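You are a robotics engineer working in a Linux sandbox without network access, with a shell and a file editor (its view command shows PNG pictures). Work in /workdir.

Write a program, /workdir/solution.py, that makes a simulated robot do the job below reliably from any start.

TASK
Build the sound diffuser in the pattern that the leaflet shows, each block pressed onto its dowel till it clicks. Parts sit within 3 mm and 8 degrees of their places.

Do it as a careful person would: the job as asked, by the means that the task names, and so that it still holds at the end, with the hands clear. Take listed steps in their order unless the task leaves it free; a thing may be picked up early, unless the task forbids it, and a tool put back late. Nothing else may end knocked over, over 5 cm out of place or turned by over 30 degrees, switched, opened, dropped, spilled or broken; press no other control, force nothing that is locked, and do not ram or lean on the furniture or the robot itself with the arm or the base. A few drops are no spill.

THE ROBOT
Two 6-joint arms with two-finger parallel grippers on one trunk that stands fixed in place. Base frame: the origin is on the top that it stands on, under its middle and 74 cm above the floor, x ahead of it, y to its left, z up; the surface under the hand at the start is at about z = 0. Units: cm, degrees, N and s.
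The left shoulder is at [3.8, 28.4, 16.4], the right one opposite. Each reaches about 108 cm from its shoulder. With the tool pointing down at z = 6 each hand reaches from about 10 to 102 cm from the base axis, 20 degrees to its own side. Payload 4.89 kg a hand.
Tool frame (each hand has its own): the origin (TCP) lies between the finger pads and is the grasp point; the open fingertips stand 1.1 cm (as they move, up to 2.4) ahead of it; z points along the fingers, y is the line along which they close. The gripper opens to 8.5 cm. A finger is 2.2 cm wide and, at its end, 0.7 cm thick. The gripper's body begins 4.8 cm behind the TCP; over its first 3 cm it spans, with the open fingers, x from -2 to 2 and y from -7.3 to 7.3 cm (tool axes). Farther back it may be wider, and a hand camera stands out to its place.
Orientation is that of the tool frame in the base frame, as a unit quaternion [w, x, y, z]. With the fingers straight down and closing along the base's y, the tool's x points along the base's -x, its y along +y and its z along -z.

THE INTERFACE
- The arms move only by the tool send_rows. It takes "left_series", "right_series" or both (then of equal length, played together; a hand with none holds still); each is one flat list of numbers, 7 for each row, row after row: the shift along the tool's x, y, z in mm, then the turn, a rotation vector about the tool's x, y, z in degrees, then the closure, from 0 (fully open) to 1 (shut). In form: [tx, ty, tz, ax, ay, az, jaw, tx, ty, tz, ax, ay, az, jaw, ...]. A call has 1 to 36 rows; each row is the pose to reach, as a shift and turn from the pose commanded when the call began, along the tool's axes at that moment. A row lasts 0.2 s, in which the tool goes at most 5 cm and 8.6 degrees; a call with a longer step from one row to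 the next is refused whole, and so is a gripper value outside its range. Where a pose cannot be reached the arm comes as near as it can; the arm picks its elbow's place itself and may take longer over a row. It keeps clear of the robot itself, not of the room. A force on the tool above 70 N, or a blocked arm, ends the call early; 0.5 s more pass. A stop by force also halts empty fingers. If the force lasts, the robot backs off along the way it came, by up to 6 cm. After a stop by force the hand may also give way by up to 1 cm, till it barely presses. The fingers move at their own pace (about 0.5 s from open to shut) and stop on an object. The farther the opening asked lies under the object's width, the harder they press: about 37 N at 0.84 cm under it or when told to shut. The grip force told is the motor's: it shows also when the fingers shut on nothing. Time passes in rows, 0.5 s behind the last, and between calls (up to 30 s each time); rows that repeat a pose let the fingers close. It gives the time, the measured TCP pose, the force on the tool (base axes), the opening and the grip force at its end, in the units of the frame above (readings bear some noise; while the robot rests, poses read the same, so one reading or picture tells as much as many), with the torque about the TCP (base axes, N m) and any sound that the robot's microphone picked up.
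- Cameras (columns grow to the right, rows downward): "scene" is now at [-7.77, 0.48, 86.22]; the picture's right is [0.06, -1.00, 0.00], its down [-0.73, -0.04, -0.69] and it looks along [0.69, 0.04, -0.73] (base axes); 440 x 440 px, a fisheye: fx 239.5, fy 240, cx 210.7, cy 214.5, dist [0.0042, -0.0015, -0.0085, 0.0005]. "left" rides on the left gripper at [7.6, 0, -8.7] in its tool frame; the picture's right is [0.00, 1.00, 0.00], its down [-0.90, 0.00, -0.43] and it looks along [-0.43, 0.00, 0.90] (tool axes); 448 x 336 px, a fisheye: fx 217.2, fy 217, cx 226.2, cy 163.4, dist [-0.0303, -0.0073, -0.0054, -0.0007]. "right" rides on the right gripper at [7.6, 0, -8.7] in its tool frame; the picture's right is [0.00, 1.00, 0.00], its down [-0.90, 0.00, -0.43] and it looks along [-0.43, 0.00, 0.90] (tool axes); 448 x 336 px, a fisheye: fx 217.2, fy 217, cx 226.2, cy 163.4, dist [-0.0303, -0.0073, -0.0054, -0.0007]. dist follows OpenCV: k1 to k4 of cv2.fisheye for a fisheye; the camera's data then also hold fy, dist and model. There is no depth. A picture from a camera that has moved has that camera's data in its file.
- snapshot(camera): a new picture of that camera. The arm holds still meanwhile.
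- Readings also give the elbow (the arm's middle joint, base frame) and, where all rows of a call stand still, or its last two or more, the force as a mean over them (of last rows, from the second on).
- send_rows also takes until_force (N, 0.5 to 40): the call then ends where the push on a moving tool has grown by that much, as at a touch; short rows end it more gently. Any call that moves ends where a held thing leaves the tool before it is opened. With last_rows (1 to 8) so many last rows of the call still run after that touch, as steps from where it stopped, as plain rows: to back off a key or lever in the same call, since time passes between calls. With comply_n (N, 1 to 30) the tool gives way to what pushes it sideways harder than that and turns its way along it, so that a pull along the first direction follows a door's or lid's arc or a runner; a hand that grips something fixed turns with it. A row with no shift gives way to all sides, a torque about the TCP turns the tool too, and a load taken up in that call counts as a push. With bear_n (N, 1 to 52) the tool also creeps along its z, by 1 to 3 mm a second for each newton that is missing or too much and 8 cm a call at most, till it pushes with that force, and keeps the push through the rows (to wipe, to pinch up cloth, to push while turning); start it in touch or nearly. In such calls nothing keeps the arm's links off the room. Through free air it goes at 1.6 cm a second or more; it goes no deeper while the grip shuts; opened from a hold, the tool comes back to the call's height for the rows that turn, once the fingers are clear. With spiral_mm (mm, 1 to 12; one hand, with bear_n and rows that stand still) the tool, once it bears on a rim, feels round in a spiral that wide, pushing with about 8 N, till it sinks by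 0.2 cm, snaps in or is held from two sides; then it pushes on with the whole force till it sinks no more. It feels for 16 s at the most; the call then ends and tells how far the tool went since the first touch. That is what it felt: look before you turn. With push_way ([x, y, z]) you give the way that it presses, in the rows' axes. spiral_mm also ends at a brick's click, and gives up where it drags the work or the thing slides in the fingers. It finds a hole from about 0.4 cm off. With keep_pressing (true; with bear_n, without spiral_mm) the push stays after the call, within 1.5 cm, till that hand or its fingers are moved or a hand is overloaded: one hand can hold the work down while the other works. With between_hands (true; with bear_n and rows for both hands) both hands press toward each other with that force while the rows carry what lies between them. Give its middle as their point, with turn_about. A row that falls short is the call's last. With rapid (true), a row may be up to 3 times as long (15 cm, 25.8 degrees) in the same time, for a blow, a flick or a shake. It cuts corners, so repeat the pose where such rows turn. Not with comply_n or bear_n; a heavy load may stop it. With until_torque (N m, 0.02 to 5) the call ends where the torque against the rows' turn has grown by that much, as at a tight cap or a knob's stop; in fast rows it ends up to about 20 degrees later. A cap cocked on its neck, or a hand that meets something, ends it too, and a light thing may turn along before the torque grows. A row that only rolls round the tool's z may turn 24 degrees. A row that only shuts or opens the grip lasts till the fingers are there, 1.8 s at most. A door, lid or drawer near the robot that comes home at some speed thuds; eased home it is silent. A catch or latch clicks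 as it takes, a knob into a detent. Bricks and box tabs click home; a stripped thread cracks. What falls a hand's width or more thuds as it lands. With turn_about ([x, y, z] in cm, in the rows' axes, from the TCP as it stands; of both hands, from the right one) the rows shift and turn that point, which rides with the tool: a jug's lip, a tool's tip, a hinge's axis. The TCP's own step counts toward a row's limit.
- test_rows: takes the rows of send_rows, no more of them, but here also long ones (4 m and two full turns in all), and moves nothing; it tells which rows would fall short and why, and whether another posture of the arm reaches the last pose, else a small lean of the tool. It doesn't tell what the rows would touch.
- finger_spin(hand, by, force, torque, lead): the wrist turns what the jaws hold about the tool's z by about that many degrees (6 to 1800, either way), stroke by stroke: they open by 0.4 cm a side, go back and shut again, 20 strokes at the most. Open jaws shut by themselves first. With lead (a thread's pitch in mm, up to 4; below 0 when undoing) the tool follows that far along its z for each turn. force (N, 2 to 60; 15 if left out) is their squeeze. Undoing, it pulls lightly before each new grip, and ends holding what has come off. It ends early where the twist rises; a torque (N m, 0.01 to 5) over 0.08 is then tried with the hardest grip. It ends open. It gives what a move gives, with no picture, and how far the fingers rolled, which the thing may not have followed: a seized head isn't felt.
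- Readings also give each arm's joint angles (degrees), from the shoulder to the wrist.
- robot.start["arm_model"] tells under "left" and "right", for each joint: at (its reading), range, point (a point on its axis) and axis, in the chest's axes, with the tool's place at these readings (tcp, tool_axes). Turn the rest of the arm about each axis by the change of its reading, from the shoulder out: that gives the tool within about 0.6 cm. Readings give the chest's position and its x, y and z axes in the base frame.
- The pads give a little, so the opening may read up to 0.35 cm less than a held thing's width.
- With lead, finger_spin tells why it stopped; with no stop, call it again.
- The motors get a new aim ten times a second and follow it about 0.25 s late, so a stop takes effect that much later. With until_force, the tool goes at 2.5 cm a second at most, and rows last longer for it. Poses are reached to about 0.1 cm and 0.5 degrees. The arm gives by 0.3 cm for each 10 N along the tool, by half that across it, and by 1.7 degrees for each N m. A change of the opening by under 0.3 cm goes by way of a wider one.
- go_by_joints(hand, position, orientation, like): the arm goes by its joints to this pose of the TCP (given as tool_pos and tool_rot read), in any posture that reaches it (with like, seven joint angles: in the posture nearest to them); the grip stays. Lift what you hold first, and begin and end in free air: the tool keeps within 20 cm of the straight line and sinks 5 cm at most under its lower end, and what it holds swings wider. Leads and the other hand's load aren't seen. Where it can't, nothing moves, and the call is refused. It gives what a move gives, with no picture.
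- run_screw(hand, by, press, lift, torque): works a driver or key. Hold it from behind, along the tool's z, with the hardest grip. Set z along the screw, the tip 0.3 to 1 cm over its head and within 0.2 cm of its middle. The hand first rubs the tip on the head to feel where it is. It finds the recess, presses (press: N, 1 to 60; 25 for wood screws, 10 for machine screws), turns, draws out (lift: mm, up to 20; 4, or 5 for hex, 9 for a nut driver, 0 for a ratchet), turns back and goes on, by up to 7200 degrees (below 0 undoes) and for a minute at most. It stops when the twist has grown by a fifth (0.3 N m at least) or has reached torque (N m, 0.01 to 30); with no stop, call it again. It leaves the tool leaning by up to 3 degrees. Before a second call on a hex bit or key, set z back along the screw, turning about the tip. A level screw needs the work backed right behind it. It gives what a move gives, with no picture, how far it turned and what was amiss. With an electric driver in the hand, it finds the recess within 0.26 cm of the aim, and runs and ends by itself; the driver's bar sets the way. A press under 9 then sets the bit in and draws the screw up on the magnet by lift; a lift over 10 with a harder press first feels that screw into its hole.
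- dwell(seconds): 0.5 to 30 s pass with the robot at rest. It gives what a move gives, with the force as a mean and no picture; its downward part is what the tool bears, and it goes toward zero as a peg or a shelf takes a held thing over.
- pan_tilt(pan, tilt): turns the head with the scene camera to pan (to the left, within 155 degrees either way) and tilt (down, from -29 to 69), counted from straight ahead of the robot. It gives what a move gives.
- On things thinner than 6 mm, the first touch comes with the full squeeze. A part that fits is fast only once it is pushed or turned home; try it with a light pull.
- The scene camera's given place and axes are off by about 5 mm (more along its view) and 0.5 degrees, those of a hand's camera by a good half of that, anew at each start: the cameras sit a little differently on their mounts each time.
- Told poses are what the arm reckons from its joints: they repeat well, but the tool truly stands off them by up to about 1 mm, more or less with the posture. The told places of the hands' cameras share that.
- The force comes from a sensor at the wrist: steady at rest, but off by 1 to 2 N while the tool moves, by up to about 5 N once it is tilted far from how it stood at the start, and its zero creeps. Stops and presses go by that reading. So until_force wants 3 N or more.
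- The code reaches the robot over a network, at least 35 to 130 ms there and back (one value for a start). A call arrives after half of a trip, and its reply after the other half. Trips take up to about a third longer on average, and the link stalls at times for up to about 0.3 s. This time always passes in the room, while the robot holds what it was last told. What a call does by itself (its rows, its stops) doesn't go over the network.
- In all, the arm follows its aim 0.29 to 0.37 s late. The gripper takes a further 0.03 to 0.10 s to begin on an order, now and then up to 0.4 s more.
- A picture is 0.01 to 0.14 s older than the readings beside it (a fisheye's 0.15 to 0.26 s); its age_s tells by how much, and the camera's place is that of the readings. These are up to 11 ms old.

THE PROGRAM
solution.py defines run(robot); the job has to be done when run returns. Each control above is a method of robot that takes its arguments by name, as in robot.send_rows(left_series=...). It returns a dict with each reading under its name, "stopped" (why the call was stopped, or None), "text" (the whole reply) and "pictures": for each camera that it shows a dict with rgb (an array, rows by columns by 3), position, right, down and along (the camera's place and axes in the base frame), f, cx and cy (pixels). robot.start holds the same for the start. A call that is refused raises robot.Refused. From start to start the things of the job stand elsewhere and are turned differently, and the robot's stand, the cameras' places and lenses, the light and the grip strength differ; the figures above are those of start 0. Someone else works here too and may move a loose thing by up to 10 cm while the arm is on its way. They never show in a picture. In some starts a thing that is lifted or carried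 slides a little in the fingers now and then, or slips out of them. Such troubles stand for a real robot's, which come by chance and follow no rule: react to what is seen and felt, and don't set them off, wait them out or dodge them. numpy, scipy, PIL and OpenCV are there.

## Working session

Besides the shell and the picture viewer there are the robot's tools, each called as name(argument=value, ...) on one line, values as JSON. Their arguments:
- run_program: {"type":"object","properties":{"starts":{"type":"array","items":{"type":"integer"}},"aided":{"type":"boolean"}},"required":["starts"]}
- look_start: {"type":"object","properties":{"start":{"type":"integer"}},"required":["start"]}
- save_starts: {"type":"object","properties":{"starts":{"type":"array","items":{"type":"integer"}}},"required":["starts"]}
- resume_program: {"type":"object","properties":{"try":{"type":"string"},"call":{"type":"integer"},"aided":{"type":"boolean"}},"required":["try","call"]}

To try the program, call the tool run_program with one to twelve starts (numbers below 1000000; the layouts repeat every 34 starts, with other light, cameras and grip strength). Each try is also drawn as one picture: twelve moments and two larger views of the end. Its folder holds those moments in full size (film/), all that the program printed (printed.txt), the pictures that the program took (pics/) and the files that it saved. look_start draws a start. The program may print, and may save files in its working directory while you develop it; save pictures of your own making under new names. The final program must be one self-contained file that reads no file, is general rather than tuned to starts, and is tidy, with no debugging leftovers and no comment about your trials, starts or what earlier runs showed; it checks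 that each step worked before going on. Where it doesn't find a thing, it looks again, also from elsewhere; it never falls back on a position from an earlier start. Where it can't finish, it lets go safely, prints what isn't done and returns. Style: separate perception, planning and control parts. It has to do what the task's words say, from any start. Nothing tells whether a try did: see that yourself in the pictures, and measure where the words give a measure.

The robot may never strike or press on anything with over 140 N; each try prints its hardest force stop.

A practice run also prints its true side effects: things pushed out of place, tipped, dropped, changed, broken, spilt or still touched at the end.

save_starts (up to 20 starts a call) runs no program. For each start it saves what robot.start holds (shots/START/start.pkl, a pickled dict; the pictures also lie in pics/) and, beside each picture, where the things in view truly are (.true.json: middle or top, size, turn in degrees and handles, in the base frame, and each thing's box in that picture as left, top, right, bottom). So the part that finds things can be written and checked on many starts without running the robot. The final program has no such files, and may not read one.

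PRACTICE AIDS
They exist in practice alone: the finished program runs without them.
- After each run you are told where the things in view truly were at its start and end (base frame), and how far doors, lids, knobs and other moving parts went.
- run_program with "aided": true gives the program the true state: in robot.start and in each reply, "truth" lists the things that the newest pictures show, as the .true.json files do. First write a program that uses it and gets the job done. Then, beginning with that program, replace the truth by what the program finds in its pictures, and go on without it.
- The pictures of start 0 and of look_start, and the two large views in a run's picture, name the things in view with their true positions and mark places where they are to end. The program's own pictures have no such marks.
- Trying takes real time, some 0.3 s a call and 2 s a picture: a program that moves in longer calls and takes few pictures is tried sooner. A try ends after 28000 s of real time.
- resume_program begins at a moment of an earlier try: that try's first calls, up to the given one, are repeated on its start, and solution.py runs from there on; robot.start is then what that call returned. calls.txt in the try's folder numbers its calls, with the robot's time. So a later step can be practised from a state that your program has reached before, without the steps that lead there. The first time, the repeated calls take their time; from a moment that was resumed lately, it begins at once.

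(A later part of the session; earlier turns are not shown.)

run_program(starts=[681,810,813,846,774,836,854,842,876,709,786,845])

```text
start 681: the program ran to its end; ended at 900 s after 460 calls; force stops 0; side effects: none; picture: runs/056_start681/film.png
truly, at the start (base frame, cm): diffuser frame middle [23.7, -7.4, 1.6], turned 41.0 degrees; diffuser block middle [32.6, 26.9, 2.6], turned 60.0 degrees; diffuser block middle [37.8, -35.2, 2.6], turned 1.0 degrees; diffuser block middle [26.9, 38.3, 2.1], turned -3.0 degrees; diffuser block middle [17.1, -47.3, 3.9], turned 153.0 degrees; diffuser block middle [40.1, 27.2, 5.1], turned 56.0 degrees; diffuser block middle [12.1, -30.4, 2.3], turned 59.0 degrees; diffuser block middle [26.6, 19.7, 5.1], turned -175.0 degrees; diffuser block middle [29.5, -27.0, 3.9], turned 31.0 degrees; diffuser block middle [45.4, 2.5, 2.3], turned 3.0 degrees; diffuser block middle [42.6, -27.2, 6.4], turned 131.0 degrees; diffuser block middle [19.5, 14.0, 6.4], turned -95.0 degrees; diffuser block middle [44.6, -39.7, 6.4], turned 125.0 degrees; diffuser leaflet middle [62.5, -10.6, 13.3], turned -91.0 degrees; block board middle [33.5, 22.5, 0.6], turned -90.0 degrees; block board middle [32.9, -38.8, 0.6], turned -92.0 degrees
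truly, at the end (base frame, cm): diffuser frame middle [23.5, -7.3, 1.6], turned 41.0 degrees; diffuser block middle [22.3, -16.6, 3.5], turned 41.0 degrees; diffuser block middle [23.3, -3.4, 3.5], turned 131.0 degrees; diffuser block middle [22.8, -10.0, 3.5], turned -139.0 degrees; diffuser block middle [29.4, -10.5, 4.8], turned -49.0 degrees; diffuser block middle [26.8, -0.3, 6.0], turned 131.0 degrees; diffuser block middle [26.4, -7.0, 6.0], turned -49.0 degrees; diffuser block middle [25.9, -13.6, 6.0], turned -139.0 degrees; diffuser block middle [29.9, -3.9, 4.8], turned 41.0 degrees; diffuser block middle [16.2, -9.5, 4.8], turned -49.0 degrees; diffuser block middle [19.7, -6.5, 7.3], turned -139.0 degrees; diffuser block middle [19.2, -13.1, 7.3], turned 131.0 degrees; diffuser block middle [33.0, -7.4, 7.3], turned 132.0 degrees
truly, parts that move: film viewer take-up reel turns from 0 (shut) to 360 (open) degrees: 0 at the start, 0 to 0 on the way, 0 at the end
Trying again: the blue block isn't where it was
Trying again: the blue block isn't where it was
All twelve blocks have clicked home.

start 810: the program ran to its end; ended at 679 s after 318 calls; force stops 0; side effects: none; picture: runs/056_start810/film.png
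truly, at the start (base frame, cm): diffuser frame middle [17.1, -0.2, 1.6], turned 0.0 degrees; diffuser block middle [43.5, 16.2, 2.1], turned -42.0 degrees; diffuser block middle [48.0, -5.7, 1.5], turned -88.0 degrees; diffuser block middle [39.8, 0.3, 1.5], turned -170.0 degrees; diffuser block middle [38.2, -9.3, 2.8], turned -102.0 degrees; diffuser block middle [59.2, 38.1, 2.3], turned 54.0 degrees; diffuser block middle [53.5, -40.3, 5.1], turned -115.0 degrees; diffuser block middle [19.2, 27.2, 4.4], turned 140.0 degrees; diffuser block middle [40.4, -20.1, 3.9], turned 105.0 degrees; diffuser block middle [25.5, 45.4, 3.9], turned -94.0 degrees; diffuser block middle [22.4, -28.9, 6.4], turned -56.0 degrees; diffuser block middle [46.5, 31.9, 6.4], turned 29.0 degrees; diffuser block middle [38.3, -37.0, 6.4], turned -162.0 degrees; diffuser leaflet middle [66.0, -6.9, 13.3], turned -87.0 degrees; block board middle [38.5, 32.5, 0.6], turned -90.0 degrees; block board middle [37.7, -28.5, 0.6], turned -87.0 degrees
truly, at the end (base frame, cm): diffuser frame middle [17.0, -0.4, 1.6], turned 1.0 degrees; diffuser block middle [14.7, -2.0, 3.5], turned -90.0 degrees; diffuser block middle [19.3, 2.7, 3.5], turned 1.0 degrees; diffuser block middle [10.0, -6.8, 3.5], turned 1.0 degrees; diffuser block middle [9.9, 2.6, 4.8], turned 1.0 degrees; diffuser block middle [19.4, -2.0, 6.0], turned 0.0 degrees; diffuser block middle [24.0, 2.8, 6.0], turned -89.0 degrees; diffuser block middle [14.7, -6.7, 6.0], turned -179.0 degrees; diffuser block middle [24.1, -1.9, 4.8], turned 1.0 degrees; diffuser block middle [19.4, -6.7, 4.8], turned -179.0 degrees; diffuser block middle [14.6, 2.7, 7.3], turned 90.0 degrees; diffuser block middle [24.1, -6.6, 7.3], turned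 1.0 degrees; diffuser block middle [10.0, -2.1, 7.3], turned 1.0 degrees
truly, parts that move: film viewer take-up reel turns from 0 (shut) to 360 (open) degrees: 0 at the start, 0 to 0 on the way, 0 at the end
All twelve blocks have clicked home.

start 813: the program ran to its end; ended at 587 s after 296 calls; force stops 0; side effects: none; picture: runs/056_start813/film.png
truly, at the start (base frame, cm): diffuser frame middle [39.3, 6.1, 1.6], turned 1.0 degrees; diffuser block middle [21.0, 14.4, 1.5], turned -68.0 degrees; diffuser block middle [32.5, -21.9, 2.6], turned -124.0 degrees; diffuser block middle [55.1, 39.4, 2.3], turned -91.0 degrees; diffuser block middle [36.5, -12.8, 3.9], turned 80.0 degrees; diffuser block middle [50.9, 20.4, 4.0], turned 99.0 degrees; diffuser block middle [20.0, 4.4, 4.0], turned -159.0 degrees; diffuser block middle [41.9, 29.1, 5.1], turned 91.0 degrees; diffuser block middle [57.0, -20.2, 3.2], turned 80.0 degrees; diffuser block middle [35.9, 21.3, 3.4], turned -125.0 degrees; diffuser block middle [37.7, -31.8, 6.4], turned -30.0 degrees; diffuser block middle [34.1, 41.6, 6.4], turned 170.0 degrees; diffuser block middle [27.1, -34.6, 6.4], turned 55.0 degrees; diffuser leaflet middle [66.8, 9.3, 13.3], turned -93.0 degrees; block board middle [38.5, -23.5, 0.6], turned -90.0 degrees; block board middle [38.5, 37.5, 0.6], turned -90.0 degrees
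truly, at the end (base frame, cm): diffuser frame middle [39.0, 6.0, 1.6], turned 1.0 degrees; diffuser block middle [36.7, 4.4, 3.5], turned -89.0 degrees; diffuser block middle [32.1, -0.4, 3.5], turned 1.0 degrees; diffuser block middle [41.3, 9.1, 3.5], turned -89.0 degrees; diffuser block middle [46.1, 4.5, 4.8], turned 1.0 degrees; diffuser block middle [36.8, -0.3, 6.0], turned 91.0 degrees; diffuser block middle [41.4, 4.4, 6.0], turned -179.0 degrees; diffuser block middle [46.0, 9.2, 6.0], turned -178.0 degrees; diffuser block middle [31.9, 9.0, 4.8], turned -179.0 degrees; diffuser block middle [41.5, -0.3, 4.8], turned -179.0 degrees; diffuser block middle [32.0, 4.3, 7.3], turned 91.0 degrees; diffuser block middle [36.6, 9.1, 7.3], turned -179.0 degrees; diffuser block middle [46.2, -0.2, 7.3], turned 1.0 degrees
truly, parts that move: film viewer take-up reel turns from 0 (shut) to 360 (open) degrees: 0 at the start, 0 to 0 on the way, 0 at the end
All twelve blocks have clicked home.

start 846: the program ran to its end; ended at 832 s after 420 calls; force stops 0; side effects: none; picture: runs/056_start846/film.png
truly, at the start (base frame, cm): diffuser frame middle [29.5, 5.8, 1.6], turned 89.0 degrees; diffuser block middle [19.7, 25.2, 1.5], turned -164.0 degrees; diffuser block middle [29.0, -26.9, 2.6], turned 164.0 degrees; diffuser block middle [39.2, 24.0, 2.6], turned 120.0 degrees; diffuser block middle [50.9, -7.7, 3.5], turned -38.0 degrees; diffuser block middle [46.0, 15.5, 4.0], turned -22.0 degrees; diffuser block middle [39.9, -27.6, 5.1], turned 43.0 degrees; diffuser block middle [36.3, 33.9, 5.1], turned -69.0 degrees; diffuser block middle [30.4, -39.9, 3.3], turned 103.0 degrees; diffuser block middle [26.7, 37.2,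 3.9], turned -177.0 degrees; diffuser block middle [15.2, -16.5, 2.3], turned 97.0 degrees; diffuser block middle [46.0, 60.0, 2.3], turned 152.0 degrees; diffuser block middle [62.8, -22.4, 2.3], turned 26.0 degrees; diffuser leaflet middle [67.4, 15.2, 13.3], turned -92.0 degrees; block board middle [38.5, -23.5, 0.6], turned -90.0 degrees; block board middle [38.5, 37.5, 0.6], turned -90.0 degrees
truly, at the end (base frame, cm): diffuser frame middle [29.4, 5.9, 1.6], turned 88.0 degrees; diffuser block middle [31.0, 3.5, 3.5], turned 179.0 degrees; diffuser block middle [26.4, 8.4, 3.5], turned 179.0 degrees; diffuser block middle [35.5, -1.3, 3.5], turned 88.0 degrees; diffuser block middle [31.2, 12.9, 4.8], turned -2.0 degrees; diffuser block middle [31.1, 8.2, 6.0], turned -2.0 degrees; diffuser block middle [26.5, 13.1, 6.0], turned 178.0 degrees; diffuser block middle [35.7, 3.4, 6.0], turned 178.0 degrees; diffuser block middle [26.1, -1.0, 4.8], turned 89.0 degrees; diffuser block middle [35.8, 8.1, 4.8], turned 178.0 degrees; diffuser block middle [26.3, 3.7, 7.3], turned -2.0 degrees; diffuser block middle [35.9, 12.8, 7.3], turned 178.0 degrees; diffuser block middle [30.8, -1.2, 7.3], turned 89.0 degrees
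truly, parts that move: film viewer take-up reel turns from 0 (shut) to 360 (open) degrees: 0 at the start, 0 to 0 on the way, 0 at the end
Trying again: the blue block wasn't grasped
All twelve blocks have clicked home.

start 774: the program ran to its end; ended at 930 s after 468 calls; force stops 0; side effects: none; picture: runs/056_start774/film.png
truly, at the start (base frame, cm): diffuser frame middle [34.8, 3.0, 1.6], turned 87.0 degrees; diffuser block middle [25.0, 50.2, 2.6], turned -138.0 degrees; diffuser block middle [26.0, -37.3, 2.6], turned -97.0 degrees; diffuser block middle [49.4, 16.7, 1.5], turned 109.0 degrees; diffuser block middle [37.7, -36.4, 3.9], turned -45.0 degrees; diffuser block middle [37.0, 51.1, 5.1], turned 90.0 degrees; diffuser block middle [35.5, -14.5, 5.1], turned 178.0 degrees; diffuser block middle [41.1, 56.3, 2.3], turned 130.0 degrees; diffuser block middle [17.8, -31.2, 2.3], turned -70.0 degrees; diffuser block middle [19.6, 37.0, 2.8], turned -60.0 degrees; diffuser block middle [19.0, -1.2, 5.3], turned 16.0 degrees; diffuser block middle [27.8, 19.6, 5.3], turned -88.0 degrees; diffuser block middle [37.3, -26.4, 6.4], turned -159.0 degrees; return box leaflet middle [41.9, 100.0, 13.3], turned -90.0 degrees; red tape gun middle [15.9, 87.4, 2.9], turned 10.0 degrees; patch lead middle [60.0, 85.8, 0.3]
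truly, at the end (base frame, cm): diffuser frame middle [34.8, 3.1, 1.6], turned 87.0 degrees; diffuser block middle [31.8, 5.6, 3.5], turned 87.0 degrees; diffuser block middle [40.7, -4.3, 3.5], turned -93.0 degrees; diffuser block middle [36.2, 0.7, 3.5], turned 87.0 degrees; diffuser block middle [41.1, 5.1, 4.8], turned -3.0 degrees; diffuser block middle [40.9, 0.4, 6.0], turned -93.0 degrees; diffuser block middle [32.0, 10.3, 6.0], turned 177.0 degrees; diffuser block middle [36.4, 5.4, 6.0], turned 177.0 degrees; diffuser block middle [31.3, -3.8, 4.8], turned -3.0 degrees; diffuser block middle [36.7, 10.0, 4.8], turned -93.0 degrees; diffuser block middle [31.5, 0.9, 7.3], turned -3.0 degrees; diffuser block middle [41.4, 9.8, 7.3], turned -93.0 degrees; diffuser block middle [36.0, -4.0, 7.3], turned 177.0 degrees
truly, parts that move: film viewer take-up reel turns from 0 (shut) to 360 (open) degrees: 0 at the start, 0 to 0 on the way, 0 at the end; film viewer lamp switch turns from 0 (shut) to 40 (open) degrees: -0 at the start, -0 to -0 on the way, -0 at the end
The cream block has slipped out of the left hand.
Trying again: the left hand didn't arrive: stopped in row 4 (left hand): the held thing left the tool; the commanded pose is now the measured one
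Trying again: the orange block isn't where it was
Trying again: the right hand didn't arrive: stopped in row 7 (right hand): the held thing left the tool; the commanded pose is now the measured one
The orange block has slipped out of the right hand.
Trying again: the left hand didn't arrive: stopped in row 7 (left hand): the held thing left the tool; the commanded pose is now the measured one
The blue block has slipped out of the left hand.
All twelve blocks have clicked home.

start 836: the program ran to its end; ended at 933 s after 462 calls; force stops 0; side effects: none; picture: runs/056_start836/film.png
truly, at the start (base frame, cm): diffuser frame middle [34.8, -15.9, 1.6], turned -85.0 degrees; diffuser block middle [25.8, 28.4, 2.6], turned -100.0 degrees; diffuser block middle [17.7, -8.4, 1.5], turned -161.0 degrees; diffuser block middle [40.1, 20.4, 2.6], turned -50.0 degrees; diffuser block middle [53.2, -50.3, 2.8], turned 127.0 degrees; diffuser block middle [25.2, 1.2, 4.6], turned 141.0 degrees; diffuser block middle [15.2, -31.1, 4.0], turned -84.0 degrees; diffuser block middle [36.5, 34.6, 4.5], turned -154.0 degrees; diffuser block middle [27.8, -59.9, 3.3], turned -174.0 degrees; diffuser block middle [36.4, 2.4, 3.6], turned -25.0 degrees; diffuser block middle [36.5, -38.6, 6.4], turned 74.0 degrees; diffuser block middle [9.8, 8.3, 2.3], turned 54.0 degrees; diffuser block middle [40.8, -64.5, 2.3], turned -164.0 degrees; diffuser leaflet middle [61.5, -7.5, 13.3], turned -91.0 degrees; block board middle [33.5, -43.5, 0.6], turned -90.0 degrees; block board middle [33.5, 17.5, 0.6], turned -90.0 degrees
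truly, at the end (base frame, cm): diffuser frame middle [34.7, -16.0, 1.6], turned -85.0 degrees; diffuser block middle [27.9, -9.5, 3.5], turned -175.0 degrees; diffuser block middle [32.9, -13.8, 3.5], turned -175.0 degrees; diffuser block middle [38.0, -18.1, 3.5], turned -85.0 degrees; diffuser block middle [37.2, -8.8, 4.8], turned -86.0 degrees; diffuser block middle [28.2, -14.2, 6.0], turned -175.0 degrees; diffuser block middle [38.4, -22.8, 6.0], turned 4.0 degrees; diffuser block middle [33.3, -18.5, 6.0], turned 95.0 degrees; diffuser block middle [28.6, -18.9, 4.8], turned 4.0 degrees; diffuser block middle [33.7, -23.2, 4.8], turned -86.0 degrees; diffuser block middle [37.6, -13.4, 7.3], turned 95.0 degrees; diffuser block middle [32.5, -9.1, 7.3], turned -86.0 degrees; diffuser block middle [29.0, -23.6, 7.3], turned -175.0 degrees
truly, parts that move: film viewer take-up reel turns from 0 (shut) to 360 (open) degrees: 0 at the start, 0 to 0 on the way, 0 at the end
Trying again: the right hand didn't arrive: stopped in row 10 (right hand): the held thing left the tool; the commanded pose is now the measured one
The black block has slipped out of the right hand.
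Trying again: the right hand didn't arrive: stopped in row 11 (right hand): the held thing left the tool; the commanded pose is now the measured one
The black block has slipped out of the right hand.
Trying again: the left hand didn't arrive: stopped in row 7 (left hand): the held thing left the tool; the commanded pose is now the measured one
The black block has slipped out of the left hand.
All twelve blocks have clicked home.

start 854: the program ran to its end; ended at 817 s after 406 calls; force stops 0; side effects: none; picture: runs/056_start854/film.png
truly, at the start (base frame, cm): diffuser frame middle [30.3, -8.2, 1.6], turned -169.0 degrees; diffuser block middle [35.2, 14.2, 2.6], turned 143.0 degrees; diffuser block middle [23.3, -34.6, 2.6], turned 145.0 degrees; diffuser block middle [51.9, 24.9, 2.6], turned 94.0 degrees; diffuser block middle [24.1, -45.6, 3.9], turned -32.0 degrees; diffuser block middle [16.1, 18.6, 2.3], turned 19.0 degrees; diffuser block middle [40.7, -56.7, 5.1], turned 175.0 degrees; diffuser block middle [45.4, 25.6, 5.1], turned -76.0 degrees; diffuser block middle [56.8, -41.8, 3.2], turned 99.0 degrees; diffuser block middle [48.3, 16.1, 3.9], turned 123.0 degrees; diffuser block middle [39.7, -38.8, 6.4], turned -14.0 degrees; diffuser block middle [37.3, 43.5, 2.3], turned 36.0 degrees; diffuser block middle [45.1, -65.6, 2.3], turned -119.0 degrees; block board middle [38.5, -43.5, 0.6], turned -90.0 degrees; diffuser leaflet middle [68.1, -12.3, 13.3], turned -90.0 degrees; block board middle [37.5, 22.0, 0.6], turned -94.0 degrees
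truly, at the end (base frame, cm): diffuser frame middle [30.1, -8.1, 1.6], turned -169.0 degrees; diffuser block middle [35.9, -0.7, 3.5], turned -169.0 degrees; diffuser block middle [32.1, -6.2, 3.5], turned 101.0 degrees; diffuser block middle [28.4, -11.6, 3.5], turned 11.0 degrees; diffuser block middle [26.6, -2.4, 4.8], turned 101.0 degrees; diffuser block middle [27.5, -7.0, 6.0], turned 101.0 degrees; diffuser block middle [23.8, -12.5, 6.0], turned -169.0 degrees; diffuser block middle [31.2, -1.5, 6.0], turned -80.0 degrees; diffuser block middle [37.6, -9.9, 4.8], turned 101.0 degrees; diffuser block middle [22.9, -7.9, 4.8], turned 11.0 degrees; diffuser block middle [36.7, -5.3, 7.3], turned 11.0 degrees; diffuser block middle [22.0, -3.3, 7.3], turned 11.0 degrees; diffuser block middle [33.0, -10.8, 7.3], turned 101.0 degrees
truly, parts that move: film viewer take-up reel turns from 0 (shut) to 360 (open) degrees: 0 at the start, 0 to 0 on the way, 0 at the end; gear table second top drawer slides from 0 (shut) to 400 (open) mm: 0 at the start, 0 to 0 on the way, 0 at the end
The block at (1, 1) has popped off its catch.
The block at (1, 3) has popped off its catch.
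All twelve blocks have clicked home.

start 842: the program ran to its end; ended at 923 s after 448 calls; force stops 0; side effects: none; picture: runs/056_start842/film.png
truly, at the start (base frame, cm): diffuser frame middle [34.8, 3.0, 1.6], turned 87.0 degrees; diffuser block middle [25.0, 50.2, 2.6], turned -138.0 degrees; diffuser block middle [26.0, -37.3, 2.6], turned -97.0 degrees; diffuser block middle [49.4, 16.7, 1.5], turned 109.0 degrees; diffuser block middle [37.7, -36.4, 3.9], turned -45.0 degrees; diffuser block middle [37.0, 51.1, 5.1], turned 90.0 degrees; diffuser block middle [35.5, -14.5, 5.1], turned 178.0 degrees; diffuser block middle [41.1, 56.3, 2.3], turned 130.0 degrees; diffuser block middle [17.8, -31.2, 2.3], turned -70.0 degrees; diffuser block middle [19.6, 37.0, 2.8], turned -60.0 degrees; diffuser block middle [19.0, -1.2, 5.3], turned 16.0 degrees; diffuser block middle [27.8, 19.6, 5.3], turned -88.0 degrees; diffuser block middle [37.3, -26.4, 6.4], turned -159.0 degrees; return box leaflet middle [41.9, 100.0, 13.3], turned -90.0 degrees; diffuser leaflet middle [66.4, 4.7, 13.3], turned -86.0 degrees; red tape gun middle [15.9, 87.4, 2.9], turned 10.0 degrees
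truly, at the end (base frame, cm): diffuser frame middle [34.9, 2.9, 1.6], turned 87.0 degrees; diffuser block middle [36.3, 0.5, 3.5], turned 87.0 degrees; diffuser block middle [40.8, -4.4, 3.5], turned -93.0 degrees; diffuser block middle [31.9, 5.4, 3.5], turned -93.0 degrees; diffuser block middle [36.8, 9.9, 4.8], turned -3.0 degrees; diffuser block middle [32.1, 10.1, 6.0], turned -93.0 degrees; diffuser block middle [41.0, 0.3, 6.0], turned 177.0 degrees; diffuser block middle [36.5, 5.2, 6.0], turned 177.0 degrees; diffuser block middle [31.4, -4.0, 4.8], turned 177.0 degrees; diffuser block middle [41.2, 5.0, 4.8], turned -93.0 degrees; diffuser block middle [31.6, 0.7, 7.3], turned -2.0 degrees; diffuser block middle [36.1, -4.2, 7.3], turned 177.0 degrees; diffuser block middle [41.5, 9.7, 7.3], turned -93.0 degrees
truly, parts that move: film viewer take-up reel turns from 0 (shut) to 360 (open) degrees: 0 at the start, 0 to 0 on the way, 0 at the end; film viewer lamp switch turns from 0 (shut) to 40 (open) degrees: -0 at the start, -0 to -0 on the way, -0 at the end
Trying again: the left hand didn't arrive: stopped in row 15 (left hand): the held thing left the tool; the commanded pose is now the measured one
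The cream block has slipped out of the left hand.
Trying again: the right hand didn't arrive: stopped in row 7 (right hand): the held thing left the tool; the commanded pose is now the measured one
The black block has slipped out of the right hand.
All twelve blocks have clicked home.

start 876: the program ran to its end; ended at 720 s after 366 calls; force stops 0; side effects: none; picture: runs/056_start876/film.png
truly, at the start (base frame, cm): diffuser frame middle [34.8, 3.0, 1.6], turned 87.0 degrees; diffuser block middle [25.0, 50.2, 2.6], turned -138.0 degrees; diffuser block middle [26.0, -37.3, 2.6], turned -97.0 degrees; diffuser block middle [49.4, 16.7, 1.5], turned 109.0 degrees; diffuser block middle [37.7, -36.4, 3.9], turned -45.0 degrees; diffuser block middle [37.0, 51.1, 5.1], turned 90.0 degrees; diffuser block middle [35.5, -14.5, 5.1], turned 178.0 degrees; diffuser block middle [41.1, 56.3, 2.3], turned 130.0 degrees; diffuser block middle [17.8, -31.2, 2.3], turned -70.0 degrees; diffuser block middle [19.6, 37.0, 2.8], turned -60.0 degrees; diffuser block middle [19.0, -1.2, 5.3], turned 16.0 degrees; diffuser block middle [27.8, 19.6, 5.3], turned -88.0 degrees; diffuser block middle [37.3, -26.4, 6.4], turned -159.0 degrees; diffuser leaflet middle [66.4, 4.7, 13.3], turned -86.0 degrees; return box leaflet middle [41.9, 100.0, 13.3], turned -90.0 degrees; block board middle [38.5, -23.5, 0.6], turned -90.0 degrees
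truly, at the end (base frame, cm): diffuser frame middle [35.0, 2.9, 1.6], turned 87.0 degrees; diffuser block middle [36.4, 0.5, 3.5], turned 87.0 degrees; diffuser block middle [32.0, 5.4, 3.5], turned 177.0 degrees; diffuser block middle [40.9, -4.5, 3.5], turned 87.0 degrees; diffuser block middle [31.5, -4.0, 4.8], turned 87.0 degrees; diffuser block middle [32.2, 10.1, 6.0], turned -3.0 degrees; diffuser block middle [41.1, 0.2, 6.0], turned 88.0 degrees; diffuser block middle [36.7, 5.2, 6.0], turned -93.0 degrees; diffuser block middle [41.4, 4.9, 4.8], turned -93.0 degrees; diffuser block middle [36.9, 9.9, 4.8], turned -93.0 degrees; diffuser block middle [31.8, 0.7, 7.3], turned -2.0 degrees; diffuser block middle [41.6, 9.6, 7.3], turned -93.0 degrees; diffuser block middle [36.2, -4.2, 7.3], turned 87.0 degrees
truly, parts that move: film viewer take-up reel turns from 0 (shut) to 360 (open) degrees: 0 at the start, 0 to 0 on the way, 0 at the end; film viewer lamp switch turns from 0 (shut) to 40 (open) degrees: -0 at the start, -0 to -0 on the way, -0 at the end
Trying again: the block didn't click home
All twelve blocks have clicked home.

start 709: the program ran to its end; ended at 675 s after 342 calls; force stops 0; side effects: none; picture: runs/056_start709/film.png
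truly, at the start (base frame, cm): diffuser frame middle [27.0, -3.0, 1.6], turned -90.0 degrees; diffuser block middle [16.8, 17.7, 2.6], turned -105.0 degrees; diffuser block middle [9.0, 2.4, 1.5], turned -158.0 degrees; diffuser block middle [26.6, 11.3, 2.1], turned 84.0 degrees; diffuser block middle [8.7, -21.4, 2.8], turned -34.0 degrees; diffuser block middle [18.0, 27.2, 5.1], turned 10.0 degrees; diffuser block middle [33.7, 40.1, 5.1], turned -100.0 degrees; diffuser block middle [29.5, -36.7, 3.9], turned -45.0 degrees; diffuser block middle [21.0, 42.8, 3.6], turned 131.0 degrees; diffuser block middle [38.9, -13.8, 2.3], turned -18.0 degrees; diffuser block middle [42.0, 21.8, 6.4], turned -91.0 degrees; diffuser block middle [29.8, -45.1, 6.4], turned -132.0 degrees; diffuser leaflet middle [56.7, 8.8, 13.3], turned -89.0 degrees; block board middle [28.5, 27.5, 0.6], turned -90.0 degrees; block board middle [28.5, -33.5, 0.6], turned -90.0 degrees
truly, at the end (base frame, cm): diffuser frame middle [26.9, -2.9, 1.6], turned -90.0 degrees; diffuser block middle [30.0, -5.3, 3.5], turned -180.0 degrees; diffuser block middle [20.6, 4.1, 3.5], turned -180.0 degrees; diffuser block middle [25.3, -0.6, 3.5], turned 91.0 degrees; diffuser block middle [20.6, -5.3, 4.8], turned 0.0 degrees; diffuser block middle [30.1, -10.0, 6.0], turned 1.0 degrees; diffuser block middle [25.3, -5.3, 6.0], turned -180.0 degrees; diffuser block middle [20.6, -0.6, 6.0], turned -90.0 degrees; diffuser block middle [25.4, -10.0, 4.8], turned 0.0 degrees; diffuser block middle [30.0, 4.1, 4.8], turned -180.0 degrees; diffuser block middle [20.7, -10.0, 7.3], turned 90.0 degrees; diffuser block middle [30.0, -0.6, 7.3], turned -90.0 degrees; diffuser block middle [25.3, 4.1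, 7.3], turned -90.0 degrees
truly, parts that move: film viewer take-up reel turns from 0 (shut) to 360 (open) degrees: 0 at the start, 0 to 0 on the way, 0 at the end
All twelve blocks have clicked home.

start 786: the program ran to its end; ended at 817 s after 397 calls; force stops 0; side effects: none; picture: runs/056_start786/film.png
truly, at the start (base frame, cm): diffuser frame middle [30.3, -8.2, 1.6], turned -169.0 degrees; diffuser block middle [35.2, 14.2, 2.6], turned 143.0 degrees; diffuser block middle [23.3, -34.6, 2.6], turned 145.0 degrees; diffuser block middle [52.0, 24.8, 2.6], turned 94.0 degrees; diffuser block middle [24.1, -45.6, 3.9], turned -32.0 degrees; diffuser block middle [16.1, 18.6, 2.3], turned 19.0 degrees; diffuser block middle [40.7, -56.7, 5.1], turned 175.0 degrees; diffuser block middle [45.4, 25.6, 5.1], turned -76.0 degrees; diffuser block middle [56.7, -41.8, 3.2], turned 99.0 degrees; diffuser block middle [48.3, 16.1, 3.9], turned 123.0 degrees; diffuser block middle [39.7, -38.8, 6.4], turned -14.0 degrees; diffuser block middle [37.4, 43.5, 2.3], turned 36.0 degrees; diffuser block middle [45.1, -65.6, 2.3], turned -119.0 degrees; film viewer plug middle [19.7, -78.5, 21.5], turned 90.0 degrees; film viewer take-up reel middle [31.2, -87.9, 26.0], turned to 0.0 degrees (shut 0.0, open 360.0); diffuser leaflet middle [68.1, -12.4, 13.3], turned -90.0 degrees
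truly, at the end (base frame, cm): diffuser frame middle [30.3, -8.2, 1.6], turned -169.0 degrees; diffuser block middle [32.3, -6.2, 3.5], turned 101.0 degrees; diffuser block middle [28.6, -11.7, 3.5], turned 11.0 degrees; diffuser block middle [36.0, -0.7, 3.5], turned 101.0 degrees; diffuser block middle [37.8, -9.9, 4.8], turned 101.0 degrees; diffuser block middle [27.7, -7.1, 6.0], turned -169.0 degrees; diffuser block middle [24.0, -12.6, 6.0], turned 101.0 degrees; diffuser block middle [31.4, -1.6, 6.0], turned -168.0 degrees; diffuser block middle [26.8, -2.5, 4.8], turned -79.0 degrees; diffuser block middle [23.1, -8.0, 4.8], turned 11.0 degrees; diffuser block middle [36.9, -5.3, 7.3], turned 11.0 degrees; diffuser block middle [33.2, -10.8, 7.3], turned -79.0 degrees; diffuser block middle [22.2, -3.4, 7.3], turned -169.0 degrees
truly, parts that move: film viewer take-up reel turns from 0 (shut) to 360 (open) degrees: 0 at the start, 0 to 0 on the way, 0 at the end; gear table second top drawer slides from 0 (shut) to 400 (open) mm: 0 at the start, 0 to 0 on the way, 0 at the end
Trying again: the black block isn't where it was
All twelve blocks have clicked home.

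start 845: the program ran to its end; ended at 751 s after 373 calls; force stops 0; side effects: none; picture: runs/056_start845/film.png
truly, at the start (base frame, cm): diffuser frame middle [27.0, -3.0, 1.6], turned -90.0 degrees; diffuser block middle [16.8, 17.7, 2.6], turned -105.0 degrees; diffuser block middle [9.0, 2.4, 1.5], turned -158.0 degrees; diffuser block middle [26.6, 11.3, 2.1], turned 84.0 degrees; diffuser block middle [8.7, -21.4, 2.8], turned -34.0 degrees; diffuser block middle [18.0, 27.2, 5.1], turned 10.0 degrees; diffuser block middle [18.1, -37.0, 5.1], turned 180.0 degrees; diffuser block middle [33.7, 40.1, 5.1], turned -100.0 degrees; diffuser block middle [29.5, -36.7, 3.9], turned -45.0 degrees; diffuser block middle [21.0, 42.8, 3.6], turned 131.0 degrees; diffuser block middle [38.9, -13.8, 2.3], turned -18.0 degrees; diffuser block middle [42.0, 21.8, 6.4], turned -91.0 degrees; diffuser block middle [29.8, -45.1, 6.4], turned -132.0 degrees; diffuser leaflet middle [56.7, 8.8, 13.3], turned -89.0 degrees; block board middle [28.5, -33.5, 0.6], turned -90.0 degrees; block board middle [28.5, 27.5, 0.6], turned -90.0 degrees
truly, at the end (base frame, cm): diffuser frame middle [26.8, -3.0, 1.6], turned -90.0 degrees; diffuser block middle [25.2, -0.6, 3.5], turned -89.0 degrees; diffuser block middle [20.5, 4.0, 3.5], turned -179.0 degrees; diffuser block middle [30.0, -5.3, 3.5], turned 90.0 degrees; diffuser block middle [20.6, -5.4, 4.8], turned -90.0 degrees; diffuser block middle [20.5, -0.7, 6.0], turned 0.0 degrees; diffuser block middle [25.3, -5.3, 6.0], turned -180.0 degrees; diffuser block middle [30.0, -10.0, 6.0], turned -180.0 degrees; diffuser block middle [25.3, -10.0, 4.8], turned 0.0 degrees; diffuser block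 middle [29.9, 4.1, 4.8], turned -180.0 degrees; diffuser block middle [20.6, -10.1, 7.3], turned 91.0 degrees; diffuser block middle [25.2, 4.1, 7.3], turned 0.0 degrees; diffuser block middle [29.9, -0.6, 7.3], turned 1.0 degrees
truly, parts that move: film viewer take-up reel turns from 0 (shut) to 360 (open) degrees: 0 at the start, 0 to 0 on the way, 0 at the end
Trying again: the cream block wasn't grasped
All twelve blocks have clicked home.
```

View /workdir/runs/056_start681/film.png

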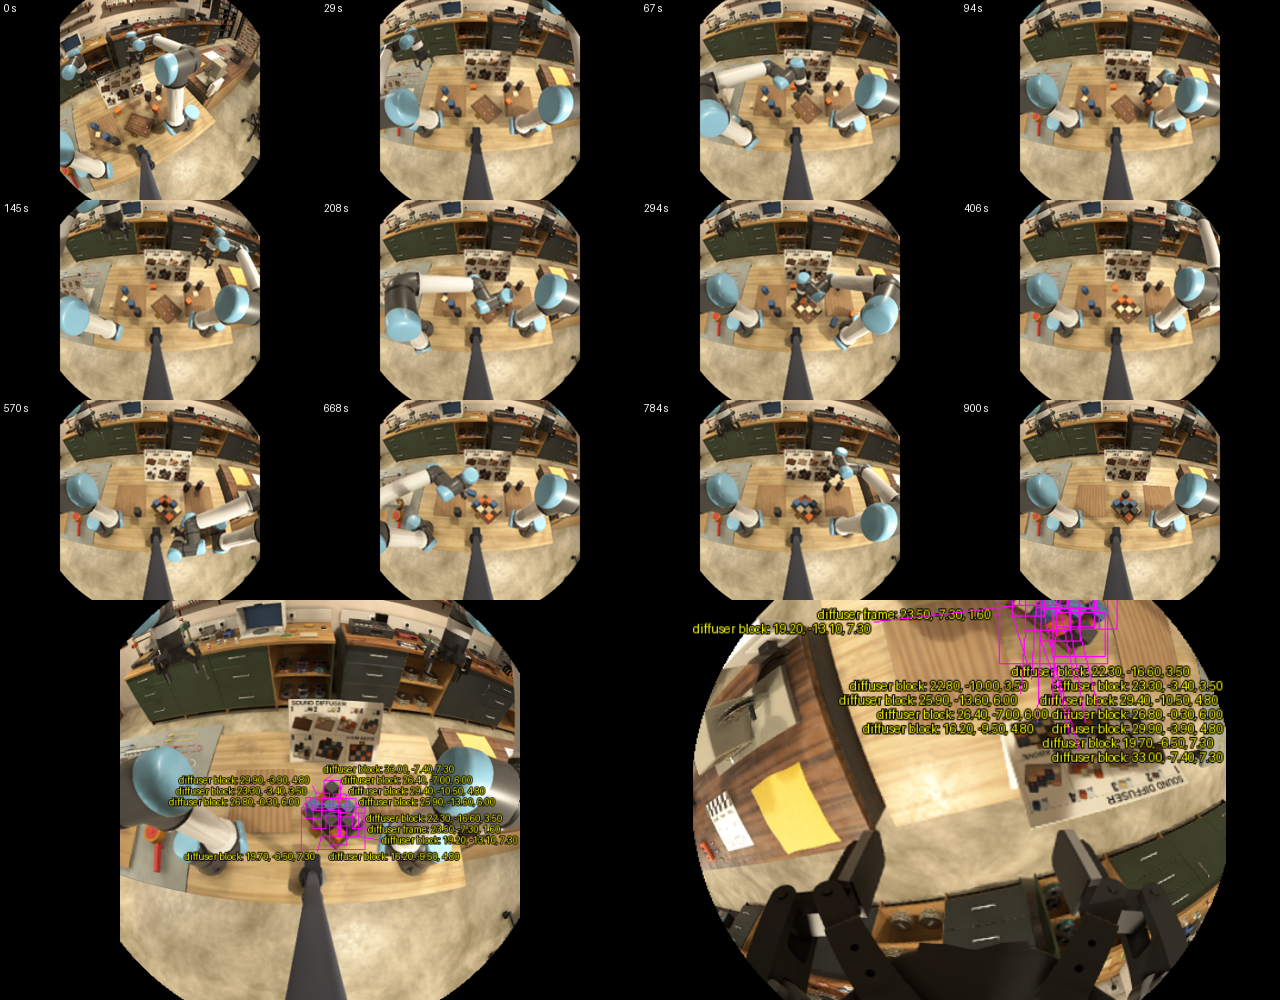

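```bash
cd /workdir && rm -rf parts_056 && cp -r parts parts_056 && cp solution.py solution_056.py && df -h . | tail -1 && ls runs/056_start681
```

```text
/dev/vda        252G   13G   69G  16% /
calls.txt
film
film.png
pics
printed.txt
solution.py
```

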